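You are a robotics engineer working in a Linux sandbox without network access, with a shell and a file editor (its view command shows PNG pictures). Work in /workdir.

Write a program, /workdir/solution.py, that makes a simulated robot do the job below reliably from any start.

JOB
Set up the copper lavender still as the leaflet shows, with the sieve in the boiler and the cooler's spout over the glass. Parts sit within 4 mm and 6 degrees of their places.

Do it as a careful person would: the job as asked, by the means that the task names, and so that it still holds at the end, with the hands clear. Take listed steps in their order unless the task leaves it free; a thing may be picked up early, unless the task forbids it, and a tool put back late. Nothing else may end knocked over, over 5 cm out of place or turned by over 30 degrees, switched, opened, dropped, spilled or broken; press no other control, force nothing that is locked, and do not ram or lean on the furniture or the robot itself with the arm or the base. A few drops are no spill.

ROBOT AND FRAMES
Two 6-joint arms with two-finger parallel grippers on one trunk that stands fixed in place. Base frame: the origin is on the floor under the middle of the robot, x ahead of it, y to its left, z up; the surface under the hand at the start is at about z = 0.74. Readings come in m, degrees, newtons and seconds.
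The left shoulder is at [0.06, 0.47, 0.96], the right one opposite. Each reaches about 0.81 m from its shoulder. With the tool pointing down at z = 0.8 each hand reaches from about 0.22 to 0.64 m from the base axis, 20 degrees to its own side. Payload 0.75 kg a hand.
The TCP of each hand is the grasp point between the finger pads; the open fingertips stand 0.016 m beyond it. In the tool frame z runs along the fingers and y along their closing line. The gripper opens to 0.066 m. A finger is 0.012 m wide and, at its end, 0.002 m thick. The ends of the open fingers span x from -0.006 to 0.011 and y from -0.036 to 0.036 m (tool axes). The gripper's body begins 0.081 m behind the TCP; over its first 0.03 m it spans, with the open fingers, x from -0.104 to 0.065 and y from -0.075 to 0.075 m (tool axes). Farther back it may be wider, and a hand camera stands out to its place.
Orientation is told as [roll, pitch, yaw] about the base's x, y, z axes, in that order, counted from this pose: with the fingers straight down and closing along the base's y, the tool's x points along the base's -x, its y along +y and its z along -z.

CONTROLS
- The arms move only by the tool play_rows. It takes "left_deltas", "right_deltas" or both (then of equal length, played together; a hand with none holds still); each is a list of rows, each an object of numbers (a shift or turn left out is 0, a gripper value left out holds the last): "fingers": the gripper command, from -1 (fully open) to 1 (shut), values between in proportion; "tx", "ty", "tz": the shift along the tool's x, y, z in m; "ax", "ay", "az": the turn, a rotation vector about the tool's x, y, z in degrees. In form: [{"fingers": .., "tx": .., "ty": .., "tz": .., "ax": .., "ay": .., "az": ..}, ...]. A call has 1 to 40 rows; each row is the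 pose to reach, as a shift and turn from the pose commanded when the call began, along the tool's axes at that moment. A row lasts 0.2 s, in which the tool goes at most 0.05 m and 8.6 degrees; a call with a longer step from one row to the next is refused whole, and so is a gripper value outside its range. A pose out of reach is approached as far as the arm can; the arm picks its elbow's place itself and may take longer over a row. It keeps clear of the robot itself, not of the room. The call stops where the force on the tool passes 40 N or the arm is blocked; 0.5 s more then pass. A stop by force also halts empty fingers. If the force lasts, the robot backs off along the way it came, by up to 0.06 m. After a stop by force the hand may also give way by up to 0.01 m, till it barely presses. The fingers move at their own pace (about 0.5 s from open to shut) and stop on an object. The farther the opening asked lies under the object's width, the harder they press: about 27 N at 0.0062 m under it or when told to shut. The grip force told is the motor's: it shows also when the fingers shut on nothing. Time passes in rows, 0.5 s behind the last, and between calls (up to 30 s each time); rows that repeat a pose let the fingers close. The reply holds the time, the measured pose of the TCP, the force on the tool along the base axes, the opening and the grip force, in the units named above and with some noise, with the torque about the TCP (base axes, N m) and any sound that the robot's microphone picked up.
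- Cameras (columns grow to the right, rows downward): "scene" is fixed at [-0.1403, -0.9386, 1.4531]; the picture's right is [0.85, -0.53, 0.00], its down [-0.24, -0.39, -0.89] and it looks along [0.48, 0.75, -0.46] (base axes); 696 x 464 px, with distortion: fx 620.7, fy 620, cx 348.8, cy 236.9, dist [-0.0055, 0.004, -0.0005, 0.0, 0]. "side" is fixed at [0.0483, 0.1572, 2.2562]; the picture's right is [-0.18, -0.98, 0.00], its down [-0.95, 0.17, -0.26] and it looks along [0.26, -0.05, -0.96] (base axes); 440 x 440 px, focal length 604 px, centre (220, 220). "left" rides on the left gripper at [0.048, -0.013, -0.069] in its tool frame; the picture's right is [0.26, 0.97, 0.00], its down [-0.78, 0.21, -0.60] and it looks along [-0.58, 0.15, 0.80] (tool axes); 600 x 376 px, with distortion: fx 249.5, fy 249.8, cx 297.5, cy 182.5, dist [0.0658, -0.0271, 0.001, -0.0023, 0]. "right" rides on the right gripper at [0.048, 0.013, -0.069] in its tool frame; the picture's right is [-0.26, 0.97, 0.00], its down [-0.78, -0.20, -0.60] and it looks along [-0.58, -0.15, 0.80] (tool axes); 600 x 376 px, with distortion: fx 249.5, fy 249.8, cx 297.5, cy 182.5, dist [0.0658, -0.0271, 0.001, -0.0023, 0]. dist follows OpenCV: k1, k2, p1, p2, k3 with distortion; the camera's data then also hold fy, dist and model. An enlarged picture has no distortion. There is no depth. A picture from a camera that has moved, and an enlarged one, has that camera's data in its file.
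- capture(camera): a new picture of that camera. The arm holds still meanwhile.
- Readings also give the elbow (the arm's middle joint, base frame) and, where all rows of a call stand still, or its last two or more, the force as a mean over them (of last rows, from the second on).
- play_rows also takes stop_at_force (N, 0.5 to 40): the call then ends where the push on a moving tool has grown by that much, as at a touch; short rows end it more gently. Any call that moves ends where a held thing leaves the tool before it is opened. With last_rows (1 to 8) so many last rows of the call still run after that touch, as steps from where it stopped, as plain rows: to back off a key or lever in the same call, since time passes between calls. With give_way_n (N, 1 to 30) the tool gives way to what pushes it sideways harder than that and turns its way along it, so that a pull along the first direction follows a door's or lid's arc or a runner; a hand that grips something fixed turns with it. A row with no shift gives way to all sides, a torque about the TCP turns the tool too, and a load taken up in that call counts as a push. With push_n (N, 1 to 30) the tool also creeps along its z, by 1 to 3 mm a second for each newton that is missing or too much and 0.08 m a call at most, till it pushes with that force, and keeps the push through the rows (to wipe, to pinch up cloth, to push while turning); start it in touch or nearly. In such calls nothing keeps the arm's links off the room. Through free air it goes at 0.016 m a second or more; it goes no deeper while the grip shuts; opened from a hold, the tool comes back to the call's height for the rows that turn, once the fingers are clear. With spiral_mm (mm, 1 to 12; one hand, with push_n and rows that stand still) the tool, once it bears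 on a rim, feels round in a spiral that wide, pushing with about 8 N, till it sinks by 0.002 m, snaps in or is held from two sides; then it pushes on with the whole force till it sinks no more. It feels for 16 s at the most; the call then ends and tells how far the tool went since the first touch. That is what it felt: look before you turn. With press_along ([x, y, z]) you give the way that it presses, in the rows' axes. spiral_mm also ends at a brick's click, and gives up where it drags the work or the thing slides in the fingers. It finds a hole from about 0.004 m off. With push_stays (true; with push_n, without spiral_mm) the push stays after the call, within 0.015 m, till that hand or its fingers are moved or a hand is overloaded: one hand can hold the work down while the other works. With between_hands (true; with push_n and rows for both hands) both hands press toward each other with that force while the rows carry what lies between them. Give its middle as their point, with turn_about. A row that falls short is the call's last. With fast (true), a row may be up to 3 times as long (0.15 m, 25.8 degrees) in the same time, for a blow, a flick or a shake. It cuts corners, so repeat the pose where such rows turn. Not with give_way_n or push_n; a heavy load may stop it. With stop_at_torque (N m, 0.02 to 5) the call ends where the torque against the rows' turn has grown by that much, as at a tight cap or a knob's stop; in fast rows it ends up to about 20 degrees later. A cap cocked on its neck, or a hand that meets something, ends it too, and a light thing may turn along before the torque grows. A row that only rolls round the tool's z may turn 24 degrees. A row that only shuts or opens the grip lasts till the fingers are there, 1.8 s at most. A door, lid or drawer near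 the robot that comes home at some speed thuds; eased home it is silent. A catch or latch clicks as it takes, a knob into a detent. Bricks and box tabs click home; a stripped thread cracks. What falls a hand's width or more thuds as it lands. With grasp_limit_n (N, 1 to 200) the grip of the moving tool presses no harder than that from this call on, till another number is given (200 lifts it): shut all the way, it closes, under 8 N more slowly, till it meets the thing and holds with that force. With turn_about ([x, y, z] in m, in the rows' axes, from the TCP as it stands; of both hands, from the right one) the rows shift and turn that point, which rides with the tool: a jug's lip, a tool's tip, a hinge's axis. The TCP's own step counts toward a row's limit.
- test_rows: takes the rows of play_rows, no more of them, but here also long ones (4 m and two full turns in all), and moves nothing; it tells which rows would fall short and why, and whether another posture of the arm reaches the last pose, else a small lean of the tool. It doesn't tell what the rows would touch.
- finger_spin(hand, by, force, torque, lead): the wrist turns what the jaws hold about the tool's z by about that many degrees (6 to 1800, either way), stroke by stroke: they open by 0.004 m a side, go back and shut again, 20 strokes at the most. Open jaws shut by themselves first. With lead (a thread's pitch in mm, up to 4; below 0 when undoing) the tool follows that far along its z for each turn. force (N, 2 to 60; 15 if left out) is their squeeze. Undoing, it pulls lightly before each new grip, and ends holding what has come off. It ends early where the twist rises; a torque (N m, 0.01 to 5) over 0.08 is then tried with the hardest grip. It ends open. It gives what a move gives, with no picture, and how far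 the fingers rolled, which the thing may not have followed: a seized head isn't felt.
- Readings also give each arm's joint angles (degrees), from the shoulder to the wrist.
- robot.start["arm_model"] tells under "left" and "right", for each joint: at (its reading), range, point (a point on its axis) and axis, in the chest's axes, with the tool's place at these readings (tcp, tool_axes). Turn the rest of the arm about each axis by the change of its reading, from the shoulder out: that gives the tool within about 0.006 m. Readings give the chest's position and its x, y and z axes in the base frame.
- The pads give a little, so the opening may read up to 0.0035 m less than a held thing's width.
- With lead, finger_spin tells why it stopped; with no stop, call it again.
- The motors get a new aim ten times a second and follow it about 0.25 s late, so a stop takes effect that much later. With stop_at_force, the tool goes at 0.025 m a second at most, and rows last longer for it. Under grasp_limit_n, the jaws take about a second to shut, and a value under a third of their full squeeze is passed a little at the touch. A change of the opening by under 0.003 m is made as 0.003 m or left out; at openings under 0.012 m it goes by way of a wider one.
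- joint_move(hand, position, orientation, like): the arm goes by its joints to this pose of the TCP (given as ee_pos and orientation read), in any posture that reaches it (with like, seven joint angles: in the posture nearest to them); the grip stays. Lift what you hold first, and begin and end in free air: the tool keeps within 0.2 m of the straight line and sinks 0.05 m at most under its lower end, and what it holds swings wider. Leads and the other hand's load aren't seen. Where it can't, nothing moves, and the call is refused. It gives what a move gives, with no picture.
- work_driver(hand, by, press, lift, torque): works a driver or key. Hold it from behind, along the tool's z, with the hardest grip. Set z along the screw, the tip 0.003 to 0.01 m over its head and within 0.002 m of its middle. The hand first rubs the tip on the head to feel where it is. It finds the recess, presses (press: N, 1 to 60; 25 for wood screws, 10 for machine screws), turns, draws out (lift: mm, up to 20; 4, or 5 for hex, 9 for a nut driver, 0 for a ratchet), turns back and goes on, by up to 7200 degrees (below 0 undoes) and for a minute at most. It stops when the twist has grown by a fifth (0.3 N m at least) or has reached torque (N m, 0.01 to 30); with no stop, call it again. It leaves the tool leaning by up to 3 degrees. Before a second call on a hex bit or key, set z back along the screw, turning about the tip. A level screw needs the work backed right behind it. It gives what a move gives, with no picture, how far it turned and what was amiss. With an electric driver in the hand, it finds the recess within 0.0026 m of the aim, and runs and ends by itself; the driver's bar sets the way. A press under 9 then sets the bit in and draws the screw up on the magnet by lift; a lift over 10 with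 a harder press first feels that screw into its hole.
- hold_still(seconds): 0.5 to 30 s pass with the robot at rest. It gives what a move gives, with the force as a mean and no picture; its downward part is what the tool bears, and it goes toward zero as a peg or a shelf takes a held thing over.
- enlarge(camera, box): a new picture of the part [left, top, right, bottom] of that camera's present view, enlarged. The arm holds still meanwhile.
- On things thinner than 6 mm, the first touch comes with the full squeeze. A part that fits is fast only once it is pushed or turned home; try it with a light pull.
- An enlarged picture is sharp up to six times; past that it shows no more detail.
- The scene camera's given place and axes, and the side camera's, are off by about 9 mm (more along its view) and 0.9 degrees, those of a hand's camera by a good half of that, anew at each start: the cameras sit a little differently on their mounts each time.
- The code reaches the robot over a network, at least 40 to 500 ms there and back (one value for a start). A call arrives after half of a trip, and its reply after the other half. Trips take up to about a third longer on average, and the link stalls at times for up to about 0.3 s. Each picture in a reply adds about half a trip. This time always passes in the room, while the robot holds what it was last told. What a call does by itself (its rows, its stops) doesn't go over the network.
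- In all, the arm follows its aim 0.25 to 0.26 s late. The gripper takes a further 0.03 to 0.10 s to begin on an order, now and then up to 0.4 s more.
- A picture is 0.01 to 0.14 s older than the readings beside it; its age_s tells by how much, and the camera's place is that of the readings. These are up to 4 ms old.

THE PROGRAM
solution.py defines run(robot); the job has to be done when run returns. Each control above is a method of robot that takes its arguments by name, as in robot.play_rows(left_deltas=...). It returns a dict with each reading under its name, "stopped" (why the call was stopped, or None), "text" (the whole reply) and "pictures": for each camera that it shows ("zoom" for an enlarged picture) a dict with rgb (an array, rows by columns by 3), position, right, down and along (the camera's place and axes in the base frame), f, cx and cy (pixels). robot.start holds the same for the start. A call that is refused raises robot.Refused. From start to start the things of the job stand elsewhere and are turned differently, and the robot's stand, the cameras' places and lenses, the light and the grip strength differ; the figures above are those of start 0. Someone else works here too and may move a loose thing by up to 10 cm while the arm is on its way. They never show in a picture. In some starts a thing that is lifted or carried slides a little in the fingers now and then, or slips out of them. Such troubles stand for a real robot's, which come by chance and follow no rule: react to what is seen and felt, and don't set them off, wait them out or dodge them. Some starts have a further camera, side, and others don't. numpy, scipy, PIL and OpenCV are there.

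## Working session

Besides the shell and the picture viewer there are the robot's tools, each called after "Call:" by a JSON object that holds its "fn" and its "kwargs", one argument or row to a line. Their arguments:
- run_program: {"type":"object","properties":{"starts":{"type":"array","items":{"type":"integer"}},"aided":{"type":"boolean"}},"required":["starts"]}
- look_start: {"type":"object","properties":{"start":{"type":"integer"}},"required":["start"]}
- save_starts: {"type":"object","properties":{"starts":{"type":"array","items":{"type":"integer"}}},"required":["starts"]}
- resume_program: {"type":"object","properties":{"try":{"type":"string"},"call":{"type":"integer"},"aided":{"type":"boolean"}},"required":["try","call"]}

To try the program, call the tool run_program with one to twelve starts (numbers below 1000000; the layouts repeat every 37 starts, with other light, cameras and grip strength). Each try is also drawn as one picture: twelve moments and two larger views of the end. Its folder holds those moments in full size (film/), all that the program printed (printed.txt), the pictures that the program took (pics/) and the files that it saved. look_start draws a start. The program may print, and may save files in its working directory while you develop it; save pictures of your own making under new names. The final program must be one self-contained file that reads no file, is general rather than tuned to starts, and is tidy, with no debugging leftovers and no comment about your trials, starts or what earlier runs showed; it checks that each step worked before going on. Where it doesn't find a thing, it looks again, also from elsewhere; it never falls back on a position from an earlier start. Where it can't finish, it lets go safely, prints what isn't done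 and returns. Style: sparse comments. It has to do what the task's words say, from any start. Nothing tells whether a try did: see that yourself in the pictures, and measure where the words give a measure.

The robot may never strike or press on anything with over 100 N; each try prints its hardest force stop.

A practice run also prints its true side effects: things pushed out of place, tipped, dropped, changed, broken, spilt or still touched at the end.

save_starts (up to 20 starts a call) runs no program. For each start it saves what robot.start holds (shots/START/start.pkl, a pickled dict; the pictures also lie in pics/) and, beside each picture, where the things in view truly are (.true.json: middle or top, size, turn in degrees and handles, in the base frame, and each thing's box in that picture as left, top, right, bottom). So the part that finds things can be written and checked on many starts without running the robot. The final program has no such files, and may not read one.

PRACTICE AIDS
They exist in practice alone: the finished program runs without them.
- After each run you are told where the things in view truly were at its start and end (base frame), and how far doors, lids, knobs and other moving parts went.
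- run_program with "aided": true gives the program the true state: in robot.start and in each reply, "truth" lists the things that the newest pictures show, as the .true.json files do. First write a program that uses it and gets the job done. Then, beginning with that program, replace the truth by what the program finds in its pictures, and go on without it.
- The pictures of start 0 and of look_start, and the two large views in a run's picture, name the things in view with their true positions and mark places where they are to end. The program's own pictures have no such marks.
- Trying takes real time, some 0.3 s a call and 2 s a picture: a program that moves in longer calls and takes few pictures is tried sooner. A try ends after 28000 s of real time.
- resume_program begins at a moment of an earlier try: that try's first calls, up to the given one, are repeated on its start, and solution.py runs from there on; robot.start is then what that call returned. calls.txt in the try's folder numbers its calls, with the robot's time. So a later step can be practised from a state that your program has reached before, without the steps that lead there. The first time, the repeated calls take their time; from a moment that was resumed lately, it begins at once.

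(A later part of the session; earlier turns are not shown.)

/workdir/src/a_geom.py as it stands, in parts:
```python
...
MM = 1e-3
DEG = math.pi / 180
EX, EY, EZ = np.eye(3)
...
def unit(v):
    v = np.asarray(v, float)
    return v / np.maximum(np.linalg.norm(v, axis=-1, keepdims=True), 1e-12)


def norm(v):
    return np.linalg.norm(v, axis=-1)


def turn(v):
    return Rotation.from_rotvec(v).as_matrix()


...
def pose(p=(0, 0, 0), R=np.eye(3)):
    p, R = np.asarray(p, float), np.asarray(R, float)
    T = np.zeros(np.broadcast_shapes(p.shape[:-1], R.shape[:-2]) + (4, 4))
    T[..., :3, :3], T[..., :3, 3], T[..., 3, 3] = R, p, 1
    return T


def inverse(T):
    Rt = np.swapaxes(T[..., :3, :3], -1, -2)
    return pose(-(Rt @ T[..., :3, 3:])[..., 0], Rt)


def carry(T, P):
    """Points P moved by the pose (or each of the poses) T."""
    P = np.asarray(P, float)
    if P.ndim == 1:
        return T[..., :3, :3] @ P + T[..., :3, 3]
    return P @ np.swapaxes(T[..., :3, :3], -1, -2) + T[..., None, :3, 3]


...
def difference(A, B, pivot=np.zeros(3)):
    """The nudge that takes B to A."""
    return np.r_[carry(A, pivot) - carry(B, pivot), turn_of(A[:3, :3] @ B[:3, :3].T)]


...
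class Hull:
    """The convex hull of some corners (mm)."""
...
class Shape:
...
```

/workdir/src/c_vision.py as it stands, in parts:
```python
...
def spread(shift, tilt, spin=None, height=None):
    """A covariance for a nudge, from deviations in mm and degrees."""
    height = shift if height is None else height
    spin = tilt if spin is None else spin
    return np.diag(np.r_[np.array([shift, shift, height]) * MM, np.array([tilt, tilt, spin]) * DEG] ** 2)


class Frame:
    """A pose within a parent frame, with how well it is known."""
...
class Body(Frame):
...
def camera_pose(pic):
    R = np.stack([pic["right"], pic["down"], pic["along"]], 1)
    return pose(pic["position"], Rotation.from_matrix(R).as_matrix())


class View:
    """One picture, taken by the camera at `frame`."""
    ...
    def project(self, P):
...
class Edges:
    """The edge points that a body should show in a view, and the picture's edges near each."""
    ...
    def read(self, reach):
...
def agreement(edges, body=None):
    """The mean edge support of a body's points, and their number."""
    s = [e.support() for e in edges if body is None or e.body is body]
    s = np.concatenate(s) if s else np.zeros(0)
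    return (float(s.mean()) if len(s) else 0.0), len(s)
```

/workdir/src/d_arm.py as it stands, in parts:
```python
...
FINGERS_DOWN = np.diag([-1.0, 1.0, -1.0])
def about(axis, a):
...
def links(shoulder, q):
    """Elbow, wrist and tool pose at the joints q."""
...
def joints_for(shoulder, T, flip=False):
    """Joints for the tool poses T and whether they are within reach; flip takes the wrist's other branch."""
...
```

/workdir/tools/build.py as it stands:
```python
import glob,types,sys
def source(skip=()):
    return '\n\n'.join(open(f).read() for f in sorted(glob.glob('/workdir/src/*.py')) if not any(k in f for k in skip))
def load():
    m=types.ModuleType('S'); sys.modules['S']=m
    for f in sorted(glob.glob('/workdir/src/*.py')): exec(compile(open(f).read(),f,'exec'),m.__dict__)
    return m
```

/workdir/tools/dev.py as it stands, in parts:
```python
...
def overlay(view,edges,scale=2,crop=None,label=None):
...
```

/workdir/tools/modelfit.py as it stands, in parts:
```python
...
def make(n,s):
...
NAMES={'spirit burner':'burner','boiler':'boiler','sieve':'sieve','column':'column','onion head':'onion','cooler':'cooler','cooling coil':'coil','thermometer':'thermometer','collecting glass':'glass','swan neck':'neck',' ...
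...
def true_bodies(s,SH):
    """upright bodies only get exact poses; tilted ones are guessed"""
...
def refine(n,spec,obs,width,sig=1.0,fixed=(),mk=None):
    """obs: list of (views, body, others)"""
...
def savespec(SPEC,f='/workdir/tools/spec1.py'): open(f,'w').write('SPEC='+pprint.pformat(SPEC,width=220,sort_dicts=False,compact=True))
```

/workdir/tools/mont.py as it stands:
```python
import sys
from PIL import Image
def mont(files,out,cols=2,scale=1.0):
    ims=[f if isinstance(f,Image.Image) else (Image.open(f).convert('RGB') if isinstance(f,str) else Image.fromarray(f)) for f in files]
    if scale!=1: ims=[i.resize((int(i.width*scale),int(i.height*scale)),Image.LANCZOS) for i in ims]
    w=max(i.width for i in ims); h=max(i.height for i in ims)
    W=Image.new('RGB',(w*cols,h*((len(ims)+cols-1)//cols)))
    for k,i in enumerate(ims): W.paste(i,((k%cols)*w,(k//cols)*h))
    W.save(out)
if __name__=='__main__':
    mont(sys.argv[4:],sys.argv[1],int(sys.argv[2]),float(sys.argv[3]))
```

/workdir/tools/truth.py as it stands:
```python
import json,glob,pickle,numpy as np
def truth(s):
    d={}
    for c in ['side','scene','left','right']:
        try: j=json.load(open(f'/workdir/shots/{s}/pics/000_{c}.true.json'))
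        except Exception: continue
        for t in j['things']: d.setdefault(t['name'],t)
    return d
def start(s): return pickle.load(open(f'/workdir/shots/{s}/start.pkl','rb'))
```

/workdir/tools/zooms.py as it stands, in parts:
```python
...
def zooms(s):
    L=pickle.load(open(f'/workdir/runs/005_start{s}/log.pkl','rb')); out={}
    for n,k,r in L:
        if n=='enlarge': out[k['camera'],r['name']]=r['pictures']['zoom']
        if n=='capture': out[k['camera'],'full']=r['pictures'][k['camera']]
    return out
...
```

```bash
cd /workdir/tools; cat > spec2.py <<'E'
SPEC = dict(
 burner=dict(p=[(0,0),(20,0),(21,1),(21,18),(16,23),(6,23),(5,28),(2.7,28),(2.2,34),(0,34)]),
 sieve=dict(p=[(0,0),(21.6,0),(23,1),(23,3),(3,3),(3,19),(5,19),(6.5,20.5),(6.5,32.5,0),(5,34),(0,34)]),
 boiler=dict(p=[(0,0),(31,0),(33,2),(33,4),(40,7,0),(43.7,14,0),(43.7,27,0),(40,38,0),(28,46),(28,64),(25.7,64),(24.2,62.5),(24.2,50),(18,50),(18,47,0),(30,30,0),(30,5,0),(0,5)]),
 column=dict(p=[(21.6,0),(22,0),(23.5,1.5),(23.5,8),(28,8),(28,24),(28.6,27,0),(28,30),(28,46),(25.7,46),(24.2,44.5),(24.2,8.1),(21.6,8.1)]),
 onion=dict(p=[(0,8.2),(21.6,8.2),(21.6,0),(22,0),(23.5,1.5),(23.5,8),(28,8),(28,11.2,0),(31.1,18.3,0),(31.1,26.4,0),(25.2,35.8,0),(14.7,42,0),(11,44.3),(11,60),(8.7,60),(6.7,58),(6.7,44),(0,44)]),
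 cooler=dict(p=[(0,0),(24.6,0),(26,1.4),(26,69),(26.7,70.5,0),(26,72),(24.2,72),(22.7,70.5),(22.7,4),(0,4)], s=[(24,16),(43,14),(48,9),(50,2)], r=[2.5]),
 glass=dict(p=[(0,0),(17,0),(18,1),(18,48),(15,48),(15,4),(0,4)]),
 thermometer=dict(p=[(0,0),(1,0),(2.5,2.5),(2.5,14),(14,14),(15,15),(15,25,0),(14,26),(0,26)]),
 coil=dict(p=[(0,0),(20,0),(21.5,1.5),(21.5,4),(3.8,4),(3.8,66),(8,66,0),(11,71,0),(11,78),(11,94),(8.7,94),(6.7,92),(6.7,78),(0,78)], h=[18.7,2.6,7.8,8.66,5.9]),
 neck=dict(t=[135,74,12,6,38], c=[(0,0),(4.5,0),(6,1.5),(6,12),(9,12),(9,15),(0,15)], s=[(0,79),(6.5,79),(6.5,96),(4.7,96),(3.2,94.5),(3.2,81),(0,81)], x=[108]),
 stand=dict(b=[75,130,16,1], a=[18,65,18,-70,-40,-70], r1=[(21.7,16),(26,16),(26,20),(23.2,20),(21.7,18.5)], r2=[(18.7,16),(23,16),(23,20),(20.2,20),(18.7,18.5)],
    t=[(33.7,62),(44,62),(44,68),(35.2,68),(33.7,66.5)], l=[42,62,50,2.7,110], d=[(0,16),(16,16),(7,24),(6.8,24.1),(6.8,76),(31,76),(31,87),(28.2,87),(26.7,85.5),(26.7,81),(0,81)]),
 board=dict(b=[160,340,12,.6], a=[-20,-290,115,-290,-110,-286], p1=[(0,12),(13,12),(13,26),(0,26)], p2=[(0,12),(13,12),(13,64),(0,64)], p3=[(0,12),(12,12),(12,28),(4,28),(3,27),(3,14),(0,14)]),
)
E
cat > handdata.py <<'E'
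from modelfit import *
def rpose(r,h): return pose(r[h+'_ee_pos'],Rotation.from_euler('xyz',r[h+'_orientation'],degrees=True).as_matrix()@FINGERS_DOWN)
def rough_fingers(w): return Shape(*[Hull([(x,s*(w*500+y),z) for x,y,z in[(-6,-2,19),(7,-2,19),(-6,5,19),(7,5,19),(-18,-2,-60),(18,-2,-60),(-18,55,-50),(18,55,-50)]],drawn=False) for s in(-1,1)])
def load_hand(s,SH,B=None,poses=None):
    L=pickle.load(open(f'/workdir/runs/006_start{s}/log.pkl','rb')); B=B or true_bodies(s,SH); out=[]
    B['coil'].T=pose(B['coil'].T[:3,3],turn(EZ*(truth(s)['cooling coil']['yaw']+26)*DEG))
    for i,(n,k,r) in enumerate(L):
        if n=='capture' and r.get('name') not in(None,'fingers','hand'):
            h=k['camera']; T=rpose(r,h); C=camera_pose(r['pictures'][h]); mount=inverse(T)@C
            cam=Frame(C,cov=spread(8,3),pivot=inverse(mount)[:3,3])
            v=View(r['pictures'][h],cam); z=View(L[i+1][2]['pictures']['zoom'],cam)
            v.screens=z.screens=[Body('f',rough_fingers(.066),inverse(mount),cam)]
            if poses: cam.T=poses[len(out)]
            else:
                fit([v],list(B.values()),[cam]); cam.cov=cam.cov*9+spread(1,.5); fit([v,z],list(B.values()),[cam])
            out.append(dict(h=h,name=NAMES[r['name']],cam=cam,v=v,z=z,T=T,C=C,mount=mount,q=np.array(r[h+'_joint angles']),cmd=L[i-1][1]))
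    return B,out
if __name__=='__main__':
    from spec2 import SPEC
    SH={n:make(n,s) for n,s in SPEC.items()}; P={}
    for s in(0,12,5):
        t=time.time(); B,out=load_hand(s,SH); print(s,time.time()-t); P[s]=[o['cam'].T for o in out]
        for o in out[::2]:
            Tt=o['cam'].T@inverse(o['mount']); d=difference(Tt,o['T']); E=[Edges(o['v'],b,B.values(),4) for b in B.values()]; R=o['T'][:3,:3]
            print(o['h'][0],o['q'][[0,1,3,4,5,6]].round(),'w',(d[:3]*1000).round(1),(d[3:]/DEG).round(1),'tool',(d[:3]@R*1000).round(1),(d[3:]@R/DEG).round(1),'%.2f %d'%agreement(E))
    pickle.dump(P,open('hp.pkl','wb'))
E
python3 handdata.py
```

```text
Traceback (most recent call last):
  File "/workdir/tools/handdata.py", line 22, in <module>
    t=time.time(); B,out=load_hand(s,SH); print(s,time.time()-t); P[s]=[o['cam'].T for o in out]
                         ~~~~~~~~~^^^^^^
  File "/workdir/tools/handdata.py", line 9, in load_hand
    h=k['camera']; T=rpose(r,h); C=camera_pose(r['pictures'][h]); mount=inverse(T)@C
                     ~~~~~^^^^^
  File "/workdir/tools/handdata.py", line 2, in rpose
    def rpose(r,h): return pose(r[h+'_ee_pos'],Rotation.from_euler('xyz',r[h+'_orientation'],degrees=True).as_matrix()@FINGERS_DOWN)
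                                ~^^^^^^^^^^^^^
KeyError: 'left_ee_pos'
```

```bash
cd /workdir/tools; python3 - <<'E'
s=open('handdata.py').read()
s=s.replace("T=rpose(r,h); C=camera_pose(r['pictures'][h]); mount=inverse(T)@C","mount=inverse(rpose(L[0][2],h))@camera_pose(L[0][2]['pictures'][h]); C=camera_pose(r['pictures'][h]); T=C@inverse(mount)")
s=s.replace("q=np.array(r[h+'_joint angles'])","q=np.array(L[i-1][2][h+'_joint angles'])")
open('handdata.py','w').write(s)
E
python3 handdata.py
```

```text
Traceback (most recent call last):
  File "/workdir/tools/handdata.py", line 22, in <module>
    t=time.time(); B,out=load_hand(s,SH); print(s,time.time()-t); P[s]=[o['cam'].T for o in out]
                         ~~~~~~~~~^^^^^^
  File "/workdir/tools/handdata.py", line 16, in load_hand
    out.append(dict(h=h,name=NAMES[r['name']],cam=cam,v=v,z=z,T=T,C=C,mount=mount,q=np.array(L[i-1][2][h+'_joint angles']),cmd=L[i-1][1]))
                             ~~~~~^^^^^^^^^^^
KeyError: 'stand'
```

```bash
cd /workdir/tools; sed -i "s/NAMES\[r\['name'\]\]/NAMES.get(r['name'],r['name'])/" handdata.py; python3 handdata.py | head -40
```

```text
0 12.7554771900177
l [ 35.  36.  54.  10.  76. -29.] w [ 1.5  3.1 -2.7] [ 4.7 -2.6 -4. ] tool [2.7 2.8 1.9] [-3.1  3.2  5. ] 0.45 1547
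l [  54.   45.   47.  -19.   64. -117.] w [-1.2 -4.7  3.6] [ 5.1 -3.3 -3.4] tool [ 0.1  5.3 -2.9] [2.5 2.7 5.9] 0.41 1715
l [52. 44. 45. -5. 64. 15.] w [-0.2  1.7 -1.4] [ 4.9 -3.9 -3.4] tool [1.8 1.3 0.6] [-3.9  0.1  5.9] 0.45 1475
l [  9.  24.  82.  18.  63. -49.] w [-2.1  1.6 -2.5] [ 5.  -0.7 -5.1] tool [ 3.2 -0.5  1.5] [-1.7  3.8  5.8] 0.46 774
l [  45.   34.   59.   -0.   75. -166.] w [ 0.3 -1.4 -0.4] [ 4.7 -2.4 -4. ] tool [0.9 1.  0.6] [ 4.4 -0.6  5. ] 0.59 560
r [ 42.  45.  40.   5.  78. -42.] w [-0.2 -1.3  6.3] [-3.6 -0.5 -0.2] tool [-0.5 -0.8 -6.4] [ 0.9  3.5 -0.5] 0.57 1062
r [ 38.  41.  48.  -4.  87. -96.] w [0.4 0.3 8.7] [-3.4 -1.1 -0.2] tool [ 0.6 -1.  -8.6] [-1.6  3.2 -0.2] 0.57 974
r [ 29.  31.  79.  22.  38. 139.] w [-5.4  1.4  1.2] [-2.3 -0.1  1.7] tool [-0.6 -5.2 -2.3] [-0.  -1.7 -2.3] 0.56 1614
r [21. 31. 61.  0. 86. 23.] w [ 0.7 -0.   7.5] [-3.2  0.9  0.2] tool [-0.9  0.1 -7.5] [ 3.3  0.8 -0.3] 0.52 881
r [  14.   30.   68.   -0.   83. -129.] w [-0.5  1.3  8.3] [-3.6  0.   0.5] tool [-1.2 -0.7 -8.3] [-2.9  2.1 -0.5] 0.48 1161
r [15. 14. 94.  6. 50. -1.] w [-2.5  1.3  3.3] [-3.2  1.2  1.3] tool [ 0.8  2.2 -3.7] [ 2.2  2.1 -2.1] 0.52 1001
r [ 36.  40.  50. -12.  83.  28.] w [-2.1  3.7  9.4] [-3.2  0.3 -0.3] tool [-0.4  2.7 -9.9] [ 3.   0.8 -0.4] 0.43 1265
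r [30. 17. 87. -1. 77. 50.] w [ 2.2 -0.3  7.7] [-3.1  0.5  0.7] tool [-2.2  0.3 -7.7] [ 3.1 -0.5 -0.7] 0.49 957
r [  24.   27.   74.   -7.   50. -162.] w [-3.7  2.7  5.1] [-3.  -0.4  0.6] tool [-0.3 -3.4 -5.9] [-2.3 -0.2 -2. ] 0.58 1562
r [30. 10. 99.  0. 72. 25.] w [ 1.2 -1.6  8.3] [-3.   0.5  0.9] tool [-0.9 -1.7 -8.3] [ 3.   0.8 -0.9] 0.40 898
12 12.181997776031494
l [  42.   46.   43.  -19.   77. -131.] w [-1.9  2.3 -0.5] [-1.  -1.3 -0.6] tool [-1.8 -2.5 -0.1] [-1.3  1.2  0.1] 0.59 1598
l [55. 54. 25. -2. 91. 38.] w [ -3.6 -11.9  -0.1] [-1.5 -1.2 -0. ] tool [  0.2 -12.4   1.1] [ 1.1 -1.6 -0. ] 0.50 1320
l [  52.   55.   26.  -24.   73. -138.] w [-1.5  1.4  0.5] [-1.1 -1.1 -0.9] tool [-1.1 -1.  -1.4] [-1.2  1.3  0.2] 0.52 1732
l [  9.  30.  72.   8.  71. -58.] w [-6.  -4.6 -2.8] [-0.1 -2.1  0.3] tool [-1.1 -7.5  2.7] [-1.8 -1.   0. ] 0.48 747
l [ 29.   7. 101.   6.  69. 157.] w [ 4.8  1.4 -2.9] [-0.4 -1.7  0.1] tool [ 1.8 -4.8  2.7] [1.  1.4 0. ] 0.62 282
r [ 38.  53.  34.  20.  56. 164.] w [ 2.6 -2.1  1.5] [1.3 1.3 1. ] tool [ 1.4  3.  -1.5] [2.  0.  0.4] 0.59 1314
r [  40.   44.   40.   -4.   80. -150.] w [ 0.8 -0.8 -1.1] [1.6 1.7 0.9] tool [0.3 1.  1.2] [ 2.  -1.4 -0.3] 0.51 1784
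r [42. 19. 90.  3. 43. 15.] w [ 4.9 -6.3 -1.5] [ 0.5  1.  -0.4] tool [-1.3 -7.9  0.8] [-0.5  0.6  0.8] 0.46 1719
r [ 22.  42.  48.   6.  79. 112.] w [-0.1 -2.9 -0.8] [1.7 1.7 0.9] tool [-3.  -0.1  0.2] [ 1.8  1.7 -0.4] 0.43 856
r [13. 21. 83. 24. 66. 77.] w [ 1.3 -1.8  0.3] [1.6 1.  0.4] tool [-1.9  0.8 -0.9] [0.5 1.9 0.2] 0.51 767
r [-0. 27. 80. 53. 62. 59.] w [ 1.2 -3.1  3.7] [ 1.6 -0.4  0.1] tool [-0.1  2.6 -4.2] [-0.7  1.5  0.1] 0.50 1090
r [33. 48. 38. -8. 86. 22.] w [ 2.5 -4.3 -2.9] [0.9 1.3 0.3] tool [-1.1 -4.5  3.5] [-1.2  1.1 -0.2] 0.44 964
r [  47.   22.   84.  -14.   60. -117.] w [ 1.8 -2.1 -2.5] [1.3 1.8 0.1] tool [1.3 2.  2.9] [ 0.9 -2.   0.4] 0.55 1130
r [28. 30. 70.  3. 69. 12.] w [ 4.  -4.8 -1.5] [1.1 1.4 0.3] tool [-2.3 -5.8  1.4] [-1.4  1.   0.1] 0.49 1366
r [ 61.  12. 104. -40.  56. -62.] w [ 3.3 -5.3 -3.6] [ 0.2  1.6 -0.5] tool [3.4 3.7 5.3] [-1.  -1.3  0.4] 0.52 1282
5 11.518089294433594
l [ 38.  25.  78.   0.  41. 160.] w [-3.6 -3.4 -9.7] [ 0.6 -0.7 -0.9] tool [-4.3  6.7  7.4] [0.3 0.1 1.3] 0.60 1292
l [  61.   52.   38.  -26.   74. -106.] w [-1.9 -8.  -8.2] [ 0.6 -0.4 -0.8] tool [-7.   6.6  6.5] [0.1 0.4 1. ] 0.44 1276
l [  58.   39.   63.  -44.   42. -127.] w [-1.5 -7.  -8.6] [ 0.7 -0.6 -0.7] tool [-5.1  7.8  6.2] [0.  0.3 1.1] 0.49 1385
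l [ 27.  20.  90. -36.  53. -90.] w [ 3.8 -6.4 -7.1] [ 0.8 -0.2 -1. ] tool [-5.9  5.9  6. ] [-0.2  0.5  1.1] 0.55 906
l [ 46.  -5. 118.  -2.  66.  16.] w [ 6.7  0.8 -7.4] [ 0.2 -0.5 -1.1] tool [-5.1  4.   7.7] [-0.4 -0.4  1.1] 0.54 977
r [47. 47. 36.  2. 79.  8.] w [5.9 1.8 1.5] [-0.2 -0.9 -1.7] tool [-6.  -2.3  0.2] [ 1.2 -0.7  1.4] 0.39 1104
r [ 41.  34.  57.  -4.  73. 154.] w [-5.9  2.7 -0.6] [-0.2 -1.3 -1.3] tool [ 0.3 -6.5 -0.5] [-1.5  0.1  1. ] 0.47 1059
```

```bash
cd /workdir/tools; cat > errmodel.py <<'E'
from handdata import *
from spec2 import SPEC
SH={n:make(n,s) for n,s in SPEC.items()}; P=pickle.load(open(sys.argv[1] if len(sys.argv)>1 else 'hp.pkl','rb'))
SHO={'left':np.array([.06,.47,.96]),'right':np.array([.06,-.47,.96])}
def jac(sh,q,pt):
    R1=about(2,q[0]); R2=R1@about(1,q[1]); R3=R2@about(1,q[2]); R4=R3@about(2,q[3]); R5=R4@about(1,q[4]); e,w,T=links(sh,q)
    ax=[EZ,R1[:,1],R1[:,1],R3[:,2],R4[:,1],R5[:,2]]; o=[sh,sh,e,w,w,w]
    return np.array([np.r_[np.cross(a,pt-p),a] for a,p in zip(ax,o)]).T,ax,o,e,w,T
def feats(o,kind):
    sh=SHO[o['h']]; q,_=joints_for(sh,o['T']); pt=o['T'][:3,3]; J,ax,org,e,w,T=jac(sh,q,pt); R=T[:3,:3]; c=o['C'][:3,3]
    cols=[J]
    cols.append(np.r_[R,np.zeros((3,3))]); cols.append(np.array([np.r_[np.cross(a,pt-c),a] for a in R.T]).T)
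    sig=[[3*DEG]*6,[.004]*3,[.5*DEG]*3]
    if 'base' in kind: cols.append(np.r_[np.eye(3),np.zeros((3,3))]); cols.append(np.array([np.r_[np.cross(a,pt-sh),a] for a in np.eye(3)]).T); sig+=[[.01]*3,[1*DEG]*3]
    if 'sag' in kind:
        ms=[((sh+e)/2,.8,1),((e+w)/2,.7,2),(w+.07*R[:,2],.9,4)]
        tau=[sum(np.cross(p-org[k],-9.8*m*EZ)@ax[k] for p,m,j in ms if j>=k) for k in range(6)]
        cols.append((J*tau)[:,1:5]); sig.append([.3*DEG,.5*DEG,1*DEG,1*DEG])
    if 'gain' in kind: cols.append(J*(q-np.array([0,.5,1.2,0,1.1,0]))); sig.append([.01]*6)
    if 'len' in kind: cols.append(np.array([np.r_[v,0,0,0] for v in(e-sh,w-e)]).T); sig.append([.005]*2)
    return np.concatenate(cols,1),np.concatenate(sig)
for s in(0,12,5):
    B,out=load_hand(s,SH,poses=P[s])
    for h in SHO:
        O=[o for o in out if o['h']==h]; y=np.concatenate([difference(o['cam'].T@inverse(o['mount']),o['T']) for o in O])
        for kind in['','sag','base sag','sag gain','base sag gain len']:
            A=np.concatenate([feats(o,kind)[0] for o in O]); sig=feats(O[0],kind)[1]; w0=np.tile([1/.0007]*3+[1/(.2*DEG)]*3,len(O)); w=w0
            for it in range(5):
                x=np.linalg.solve((A.T*w**2)@A+np.diag(sig**-2.),(A.T*w**2)@y); r=(y-A@x); w=w0/np.sqrt(1+np.repeat(((r*w0).reshape(-1,6)**2).mean(1),6)/4)
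            r=r.reshape(-1,6)
            print(s,h[0],len(O),f'{kind:18s} med {np.median(norm(r[:,:3]))*1000:.2f} mm {np.median(norm(r[:,3:]))/DEG:.2f} deg max {norm(r[:,:3]).max()*1000:.1f} {norm(r[:,3:]).max()/DEG:.1f}',*([(x[:6]/DEG).round(1),(x[6:9]*1000).round(1),(x[9:12]/DEG).round(1),(x[12:]/sig[12:]).round(1)] if kind in('sag','base sag') else []))
E
python3 errmodel.py
```

```text
0 l 10                    med 1.46 mm 0.22 deg max 3.2 0.5
0 l 10 sag                med 1.53 mm 0.21 deg max 3.0 0.5 [-1.5  0.8 -0.4  4.7  1.5  2.4] [-0.2  2.2 -4.1] [-0.2 -0.2  0. ] [ 0.2 -0.5 -0.3 -0.3]
0 l 10 base sag           med 0.66 mm 0.16 deg max 1.2 0.4 [-1.3 -0.3 -0.   4.4  1.3  2.4] [ 0.6  2.3 -7.1] [-0.2 -0.2  0. ] [ 0.4 -0.3 -0.4  0.5 -0.  -0.1  0.1 -0.  -0.3 -0.7]
0 l 10 sag gain           med 0.78 mm 0.27 deg max 1.8 0.5
0 l 10 base sag gain len  med 0.66 mm 0.16 deg max 1.2 0.3
0 r 20                    med 1.78 mm 0.26 deg max 4.6 0.8
0 r 20 sag                med 1.44 mm 0.34 deg max 4.8 0.8 [ 1.   2.1 -1.  -2.9  1.9  0.9] [-0.6  0.4 -9.8] [-0.   0.6  0. ] [-0.4 -0.4  0.3 -0.2]
0 r 20 base sag           med 0.57 mm 0.13 deg max 3.4 0.3 [ 0.7 -0.3 -0.6 -2.9  1.4  0.7] [-1.1  0.2 -7.6] [0.  0.6 0. ] [ 0.4  0.5  0.1 -0.3  0.5  0.1 -0.1  0.4  0.6 -0.1]
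0 r 20 sag gain           med 0.83 mm 0.31 deg max 2.6 0.8
0 r 20 base sag gain len  med 0.52 mm 0.13 deg max 3.4 0.3
12 l 10                    med 1.92 mm 0.28 deg max 2.7 0.8
12 l 10 sag                med 1.70 mm 0.25 deg max 2.4 0.7 [-0.5 -1.   0.1  0.3 -2.3 -0.6] [ 0.  -6.8  0.3] [0.2 0.  0.1] [ 0.1  0.7  0.7 -0. ]
12 l 10 base sag           med 0.46 mm 0.10 deg max 1.1 0.2 [-0.1 -0.6  0.1  0.3 -1.9 -0.2] [ 0.1 -6.6  0.2] [ 0.1 -0.2  0.1] [-0.5  0.  -0.2  0.2  0.4 -0.   0.   0.  -0.4 -0.4]
12 l 10 sag gain           med 1.20 mm 0.32 deg max 1.7 0.5
12 l 10 base sag gain len  med 0.44 mm 0.08 deg max 1.0 0.2
12 r 20                    med 1.40 mm 0.25 deg max 2.6 0.6
12 r 20 sag                med 1.34 mm 0.25 deg max 2.5 0.6 [-1.1  0.4  1.   2.3  0.5 -1.7] [-0.4 -1.8  1.5] [ 0.6 -0.1 -0. ] [-0.1 -0.7 -0.3  0.5]
12 r 20 base sag           med 0.67 mm 0.19 deg max 2.3 0.6 [-0.6 -0.2  0.9  2.1  0.5 -1.3] [-0.4 -2.   1. ] [ 0.5 -0.1 -0. ] [ 0.4 -0.2 -0.1  0.1  0.  -0.1  0.  -0.4 -0.1 -0. ]
12 r 20 sag gain           med 1.22 mm 0.27 deg max 2.4 0.6
12 r 20 base sag gain len  med 0.70 mm 0.20 deg max 2.2 0.6
5 l 10                    med 0.83 mm 0.27 deg max 1.5 0.4
5 l 10 sag                med 0.76 mm 0.26 deg max 1.5 0.4 [-0.3 -0.  -0.2  0.5 -0.3  0.6] [-4.4  4.6  7.1] [ 0.  -0.1 -0. ] [0.  0.2 0.2 0.2]
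5 l 10 base sag           med 0.47 mm 0.13 deg max 1.1 0.3 [-0.1 -0.4  0.1  0.4  0.2  0.9] [-3.8  4.8  4.6] [-0.1 -0.2 -0. ] [-0.1 -0.1 -0.5  0.3  0.3 -0.   0.  -0.3 -0.6 -0.4]
5 l 10 sag gain           med 0.59 mm 0.27 deg max 1.3 0.4
5 l 10 base sag gain len  med 0.45 mm 0.13 deg max 1.2 0.3
5 r 20                    med 1.17 mm 0.26 deg max 3.7 0.8
5 r 20 sag                med 1.11 mm 0.25 deg max 3.6 0.8 [ 0.9  0.3 -1.  -1.7 -0.3  2.2] [-3.7 -5.5  1.6] [-0.2  0.1  0.1] [-0.2  0.4  0.4 -0.1]
5 r 20 base sag           med 0.79 mm 0.16 deg max 2.9 0.9 [ 0.5 -0.7 -0.5 -1.9 -0.3  1.9] [-3.5 -5.5  0.8] [-0.1  0.1  0.1] [-0.2  0.3 -0.1 -0.3  0.9  0.1 -0.1  0.2 -0.1 -0.1]
5 r 20 sag gain           med 1.08 mm 0.23 deg max 3.7 0.8
5 r 20 base sag gain len  med 0.72 mm 0.15 deg max 3.0 0.9
```

```bash
cd /workdir/tools; cat > m2.py <<'E'
from handdata import *
import importlib
SPEC=importlib.import_module(sys.argv[1]).SPEC
SH={n:make(n,s) for n,s in SPEC.items()}; P=pickle.load(open('hp.pkl','rb'))
D={s:load_hand(s,SH,poses=P[s]) for s in P}
def recal2():
    for s,(B,out) in D.items():
        for o in out:
            o['cam'].cov=spread(1.5,.4); fit([o['v'],o['z']],list(B.values()),[o['cam']],rounds=2)
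for it,w in enumerate(eval(sys.argv[2])):
    for n in SPEC:
        fx={'stand':[('b',0),('b',1),('l',1)],'board':[('b',0),('b',1),('b',2)]}.get(n,[])
        obs=[([o['z'] for o in out],B[n],list(B.values())) for s,(B,out) in D.items()]
        if n=='coil':
            for vs,b,o in obs: b.cov=spread(.3,.02,20,.02)
        SPEC[n]=refine(n,SPEC[n],obs,w,sig=.5,fixed=fx)
    recal2()
savespec(SPEC,'/workdir/tools/spec3.py')
pickle.dump({s:[o['cam'].T for o in D[s][1]] for s in D},open('hp2.pkl','wb'))
ims=[]
for s,n,k in eval(sys.argv[3]):
    B,out=D[s]; o=[o for o in out if o['name']==n][k]; E=[Edges(o['z'],b,list(B.values()),4,5) for b in B.values()]; ims.append(overlay(o['z'],E,1,None,f'{s} {n} {k}'))
mont(ims,'/workdir/view/a.png',3)
E
python3 m2.py spec2 "[2,1.5]" "[(0,'stand',0),(0,'stand',7),(0,'stand',8),(12,'stand',10),(0,'neck',1),(0,'neck',2),(12,'neck',4),(12,'neck',0),(5,'neck',1),(0,'coil',0),(12,'cooler',0),(12,'glass',0)]"; grep -A4 -E "'(cooler|glass|thermometer|coil|neck|stand|board)'" spec3.py | tail -n +1 | head -30 | cut -c1-250
```

```text
 'cooler': {'p': [(0, 0), (24.53, 0), (25.87, 1.33), (25.87, 70.38), (26.93, 70.96, 0), (26.1, 72.24), (23.73, 72.24), (22.58, 70.32), (22.58, 4.12), (0, 4.12)],
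            's': [(23.96, 15.68), (43.54, 14.12), (48.03, 9.36), (49.72, 1.92)],
            'r': [2.4]},
 'glass': {'p': [(0, 0), (17.0, 0), (17.99, 2.19), (17.99, 48.12), (14.94, 48.12), (14.94, 4.22), (0, 4.22)]},
 'thermometer': {'p': [(0, 0), (1.0, 0), (2.5, 2.5), (2.5, 14.0), (14.0, 14.0), (14.97, 15.31), (14.97, 24.14, 0), (14.17, 26.17), (0, 26.17)]},
 'coil': {'p': [(0, 0), (20.18, 0), (21.31, 2.09), (21.31, 3.97), (3.84, 3.97), (3.84, 65.44), (8.76, 65.44, 0), (10.83, 68.33, 0), (10.83, 78.75), (10.83, 94.44), (8.49, 94.44), (6.55, 92.09), (6.55, 78.24),
                (0, 78.24)],
          'h': [18.97, 2.32, 7.42, 8.71, 5.9]},
 'neck': {'t': [135.51, 71.86, 16.88, 5.78, 35.13],
          'c': [(0, 0), (4.5, 0), (6.0, 1.5), (6.0, 13.14), (8.96, 13.14), (8.96, 17.11), (0, 17.11)],
          's': [(0, 78.73), (6.55, 78.73), (6.55, 94.78), (6.24, 94.78), (4.65, 95.43), (4.65, 81.12), (0, 81.12)],
          'x': [106.54]},
 'stand': {'b': [75, 130, 14.15, 0.18],
           'a': [17.95, 65.09, 18.04, -70.01, -40.08, -70.12],
           'r1': [(22.82, 19.47), (25.84, 19.47), (25.84, 19.98), (23.2, 19.98), (22.82, 19.38)],
           'r2': [(18.89, 19.2), (22.77, 19.2), (22.77, 19.98), (20.46, 19.98), (18.89, 17.89)],
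           't': [(33.71, 62.56), (43.79, 62.56), (43.79, 68.16), (35.72, 68.16), (33.71, 66.13)],
--
 'board': {'b': [160, 340, 12, 0.51],
           'a': [-20.03, -289.83, 115.08, -289.86, -110.23, -285.05],
           'p1': [(0, 12.2), (12.78, 12.2), (12.78, 26.06), (0, 26.06)],
           'p2': [(0, 11.73), (12.82, 11.73), (12.82, 63.86), (0, 63.86)],
           'p3': [(0, 12.07), (11.8, 12.07), (11.8, 27.83), (3.07, 27.83), (3.07, 27.17), (3.07, 13.81), (0, 13.81)]}}
```

View /workdir/view/a.png

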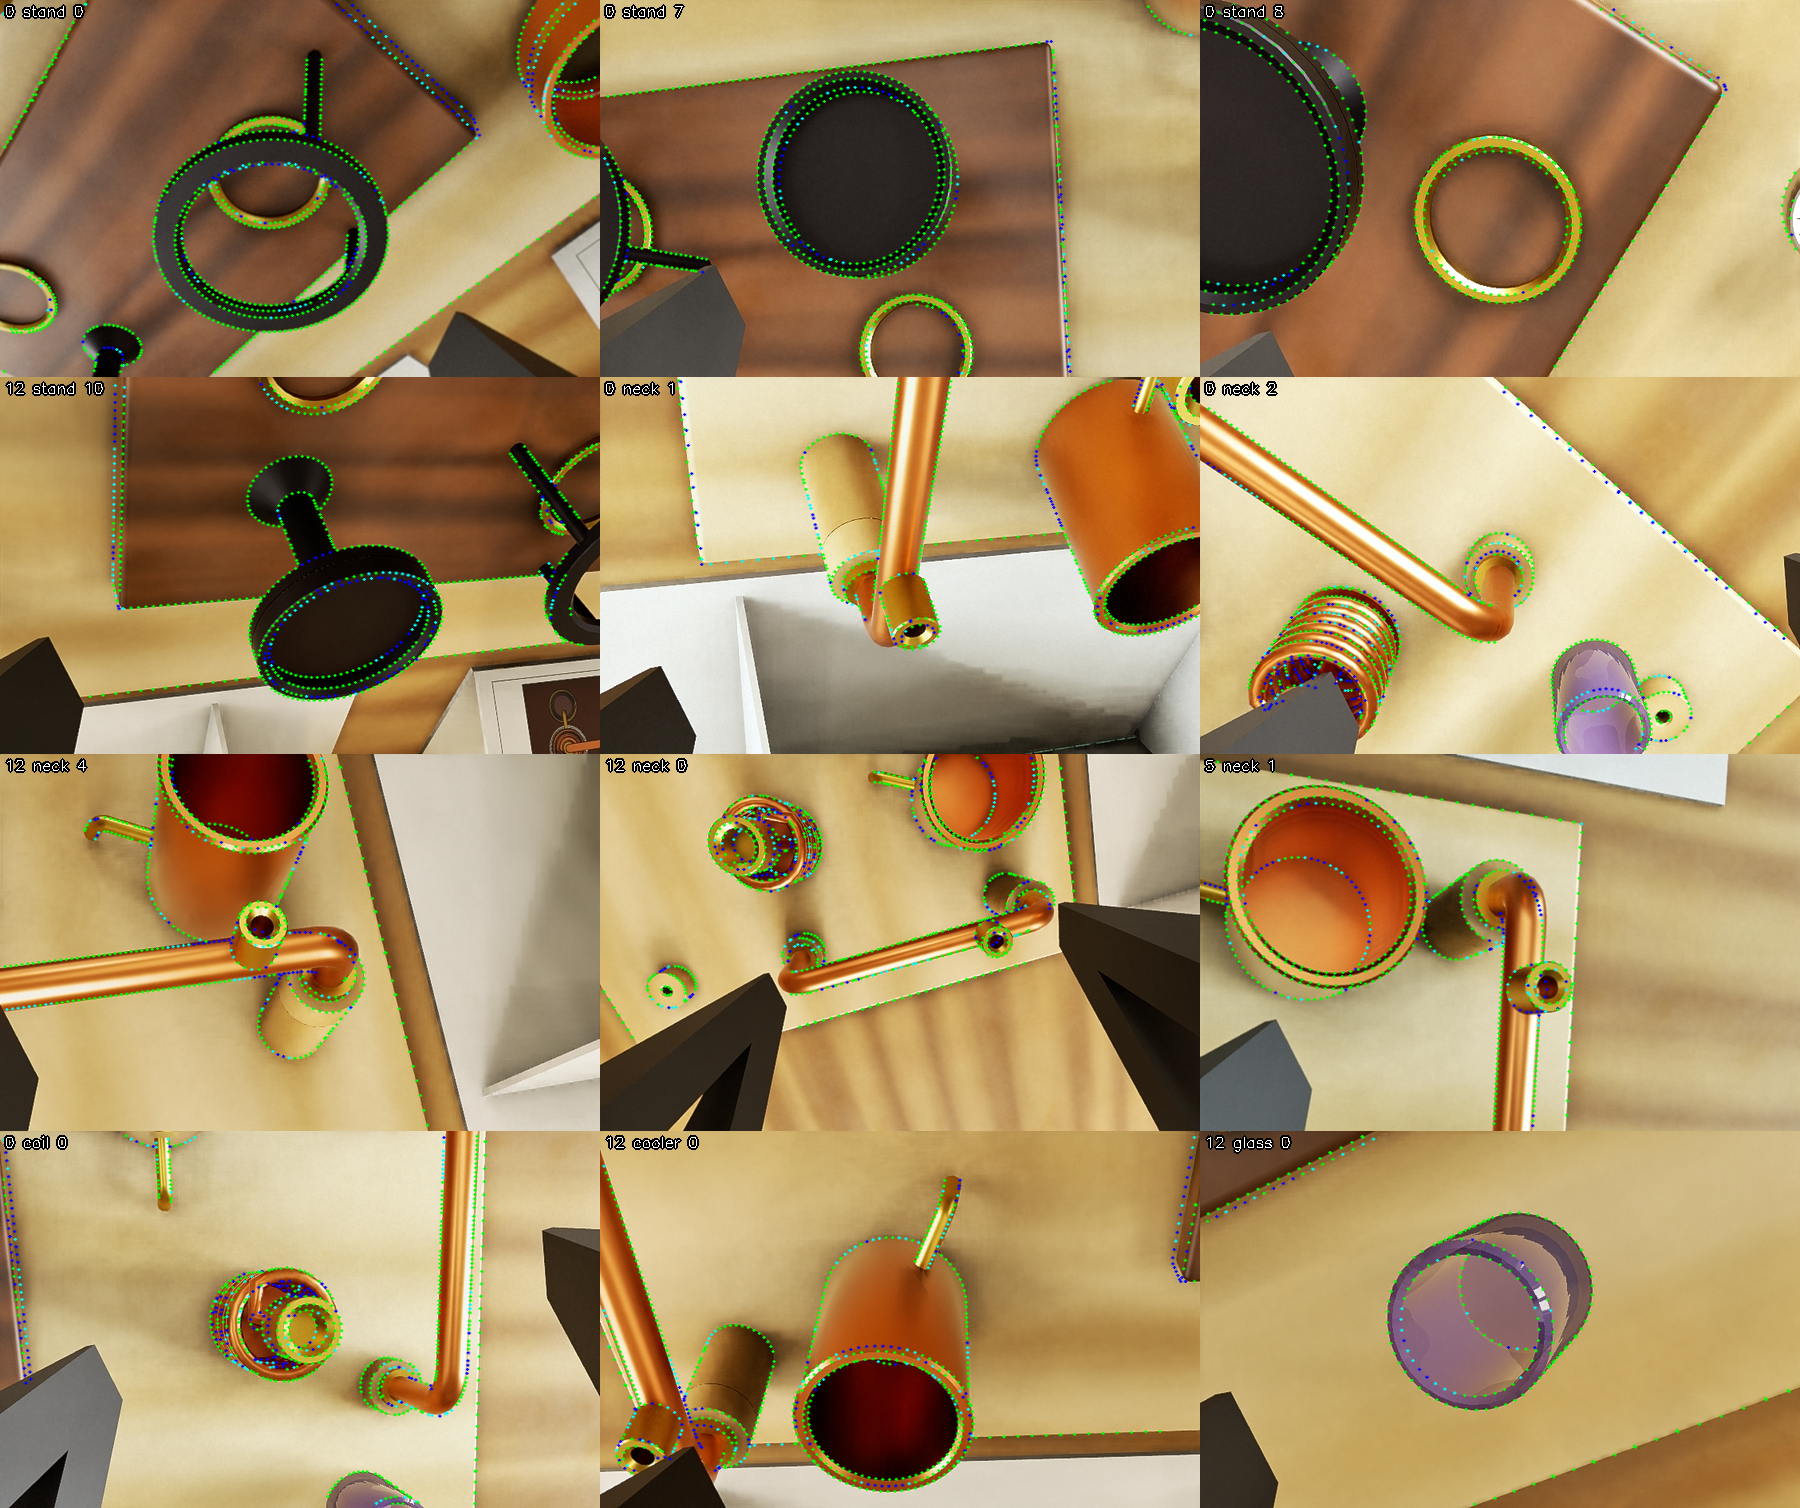

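```bash
cd /workdir/tools; cat >> dev.py <<'E'
def rectify(view,T,u0,u1,v0,v1,ppm=6,grid=10):
    """plane spanned by T's x (right) and z (up), mm"""
    us=np.arange(u0,u1,1/ppm); vs=np.arange(v1,v0,-1/ppm); U,V=np.meshgrid(us,vs)
    uv=view.project(carry(T,np.stack([U,0*U,V],-1).reshape(-1,3)*MM)).reshape(U.shape+(2,)).astype(np.float32)
    im=cv2.remap(view.rgb,uv,None,cv2.INTER_CUBIC); g=im.copy()
    for u in range(int(np.ceil(u0/grid))*grid,u1,grid): x=int((u-u0)*ppm); cv2.line(g,(x,0),(x,9999),(0,0,255),1); cv2.putText(im,str(u),(x+2,12),0,.4,(0,0,255),1);cv2.putText(g,str(u),(x+2,12),0,.4,(0,0,255),1)
    for v in range(int(np.ceil(v0/grid))*grid,v1,grid): y=int((v1-v)*ppm); cv2.line(g,(0,y),(9999,y),(0,0,255),1); cv2.putText(im,str(v),(2,y-2),0,.4,(0,0,255),1);cv2.putText(g,str(v),(2,y-2),0,.4,(0,0,255),1)
    return cv2.addWeighted(im,.55,g,.45,0)
E
cat > r1.py <<'E'
from handdata import *
from spec3 import SPEC
SH={n:make(n,s) for n,s in SPEC.items()}
M={s:(b,c) for s,b,c in pickle.load(open('m1.pkl','rb'))}
B=true_bodies(19,SH); Z=zooms(19); cam=Frame(M[19][1]['scene'],cov=spread(2,.1))
vs=[View(Z['scene',n],cam) for n in['swan neck','still stand','cooler','cooling coil','collecting glass']]
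fit(vs,[B[n] for n in['stand','board','cooler','glass','onion','sieve']],[cam],B.values())
a=rectify(vs[0],B['neck'].T,-20,160,-5,105,6)
L=pickle.load(open('/workdir/runs/006_start0/log.pkl','rb'))
H=[list(r['pictures'].values())[0]['rgb'] for n,k,r in L if r.get('name')=='hand']
cv2.imwrite('/workdir/view/a.png',a[...,::-1])
mont([H[0],H[3],H[6],H[9],H[1],H[4],H[7],H[10]],'/workdir/view/b.png',4,.7)
E
python3 r1.py
```

```text
(no output)
```

View /workdir/view/a.png

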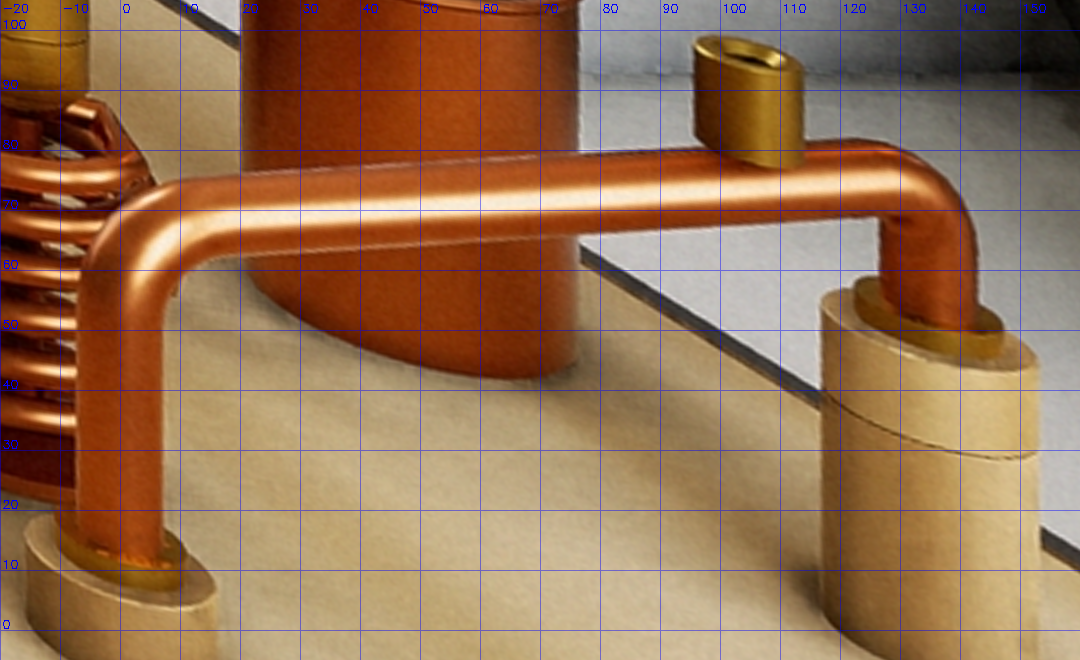

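View /workdir/view/b.png

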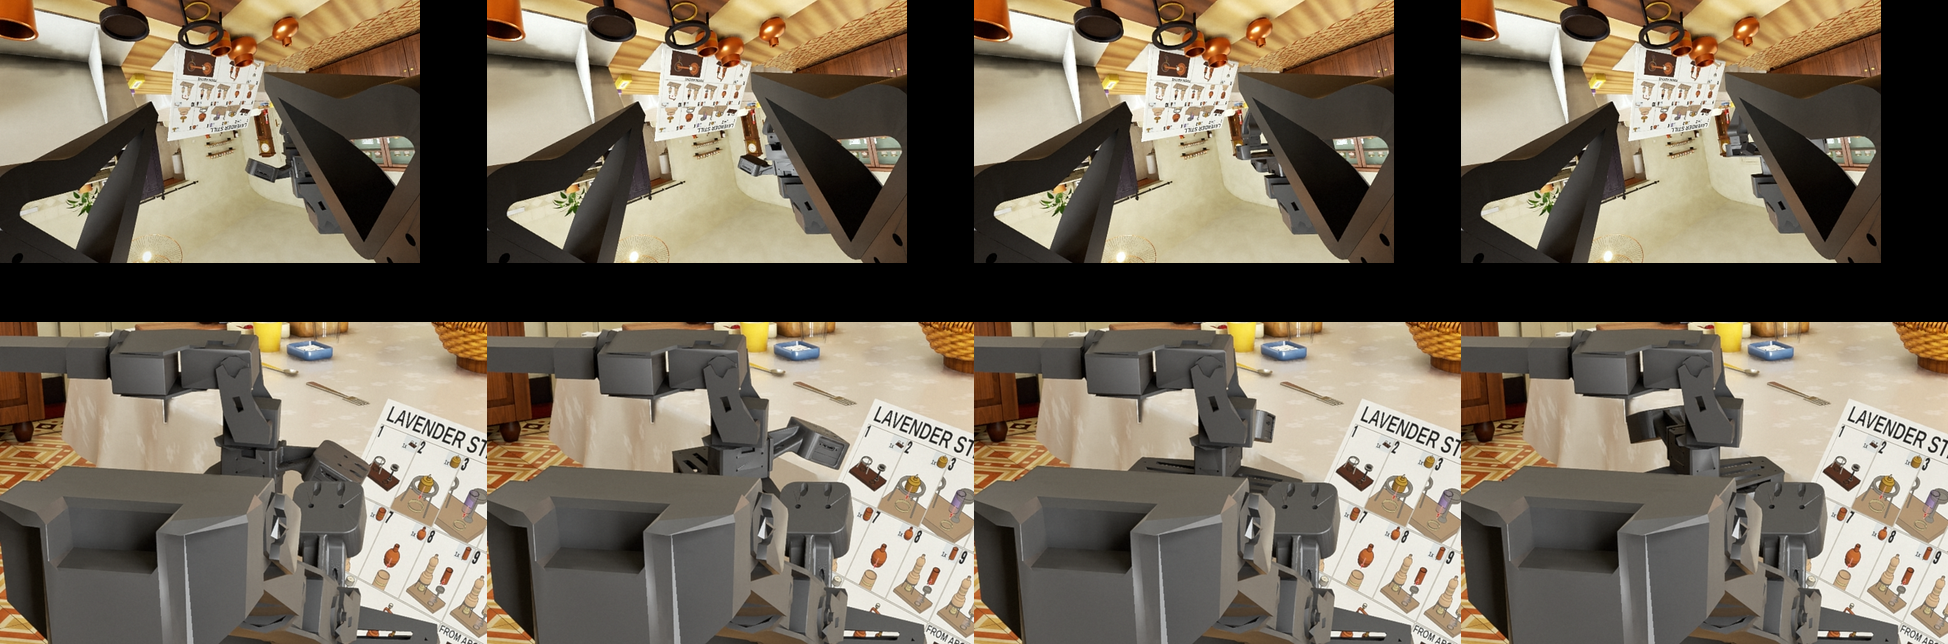

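```bash
cd /workdir/tools; cat > r2.py <<'E'
from handdata import *
from spec3 import SPEC
SH={n:make(n,s) for n,s in SPEC.items()}
L=pickle.load(open('/workdir/runs/006_start12/log.pkl','rb')); B=true_bodies(12,SH)
cam=Frame(camera_pose(L[0][2]['pictures']['scene']),cov=spread(8,.7)); fit([View(L[0][2]['pictures']['scene'],cam)],list(B.values()),[cam])
ims=[]
for i,(n,k,r) in enumerate(L):
    if r.get('name')=='hand' and k['camera']=='scene':
        T=rpose(L[i-2][2],'left'); v=View(r['pictures']['zoom'],cam); e=unit(carry(inverse(T),v.eye())); print(e)
        ims.append((T,v))
a=rectify(ims[1][1],ims[1][0]@pose(R=np.diag([1.,-1,-1])),-130,100,-30,240,3.4,20)
b=rectify(ims[3][1],ims[3][0]@pose(R=np.array([[0,1,0],[1,0,0],[0,0,-1.]]).T),-115,115,-30,240,3.4,20)
mont([a,b],'/workdir/view/a.png',2)
F=[list(r['pictures'].values())[0]['rgb'] for n,k,r in L if r.get('name')=='fingers']
print([r[h+'_gripper_width'] for n,k,r in L for h in['left','right'] if n=='play_rows' and h+'_deltas' in k])
mont([F[4],F[1],F[3]],'/workdir/view/b.png',3,1)
E
python3 r2.py
```

```text
[ 0.8972  0.4065 -0.1725]
[ 0.3531  0.9191 -0.1751]
[-0.3971  0.9016 -0.1712]
[-0.919   0.352  -0.1775]
[-0.9006 -0.3979 -0.1748]
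[0.0499, 0.033, 0.017, 0.0, 0.0659, 0.0499, 0.033, 0.017, 0.0, 0.0656]
```

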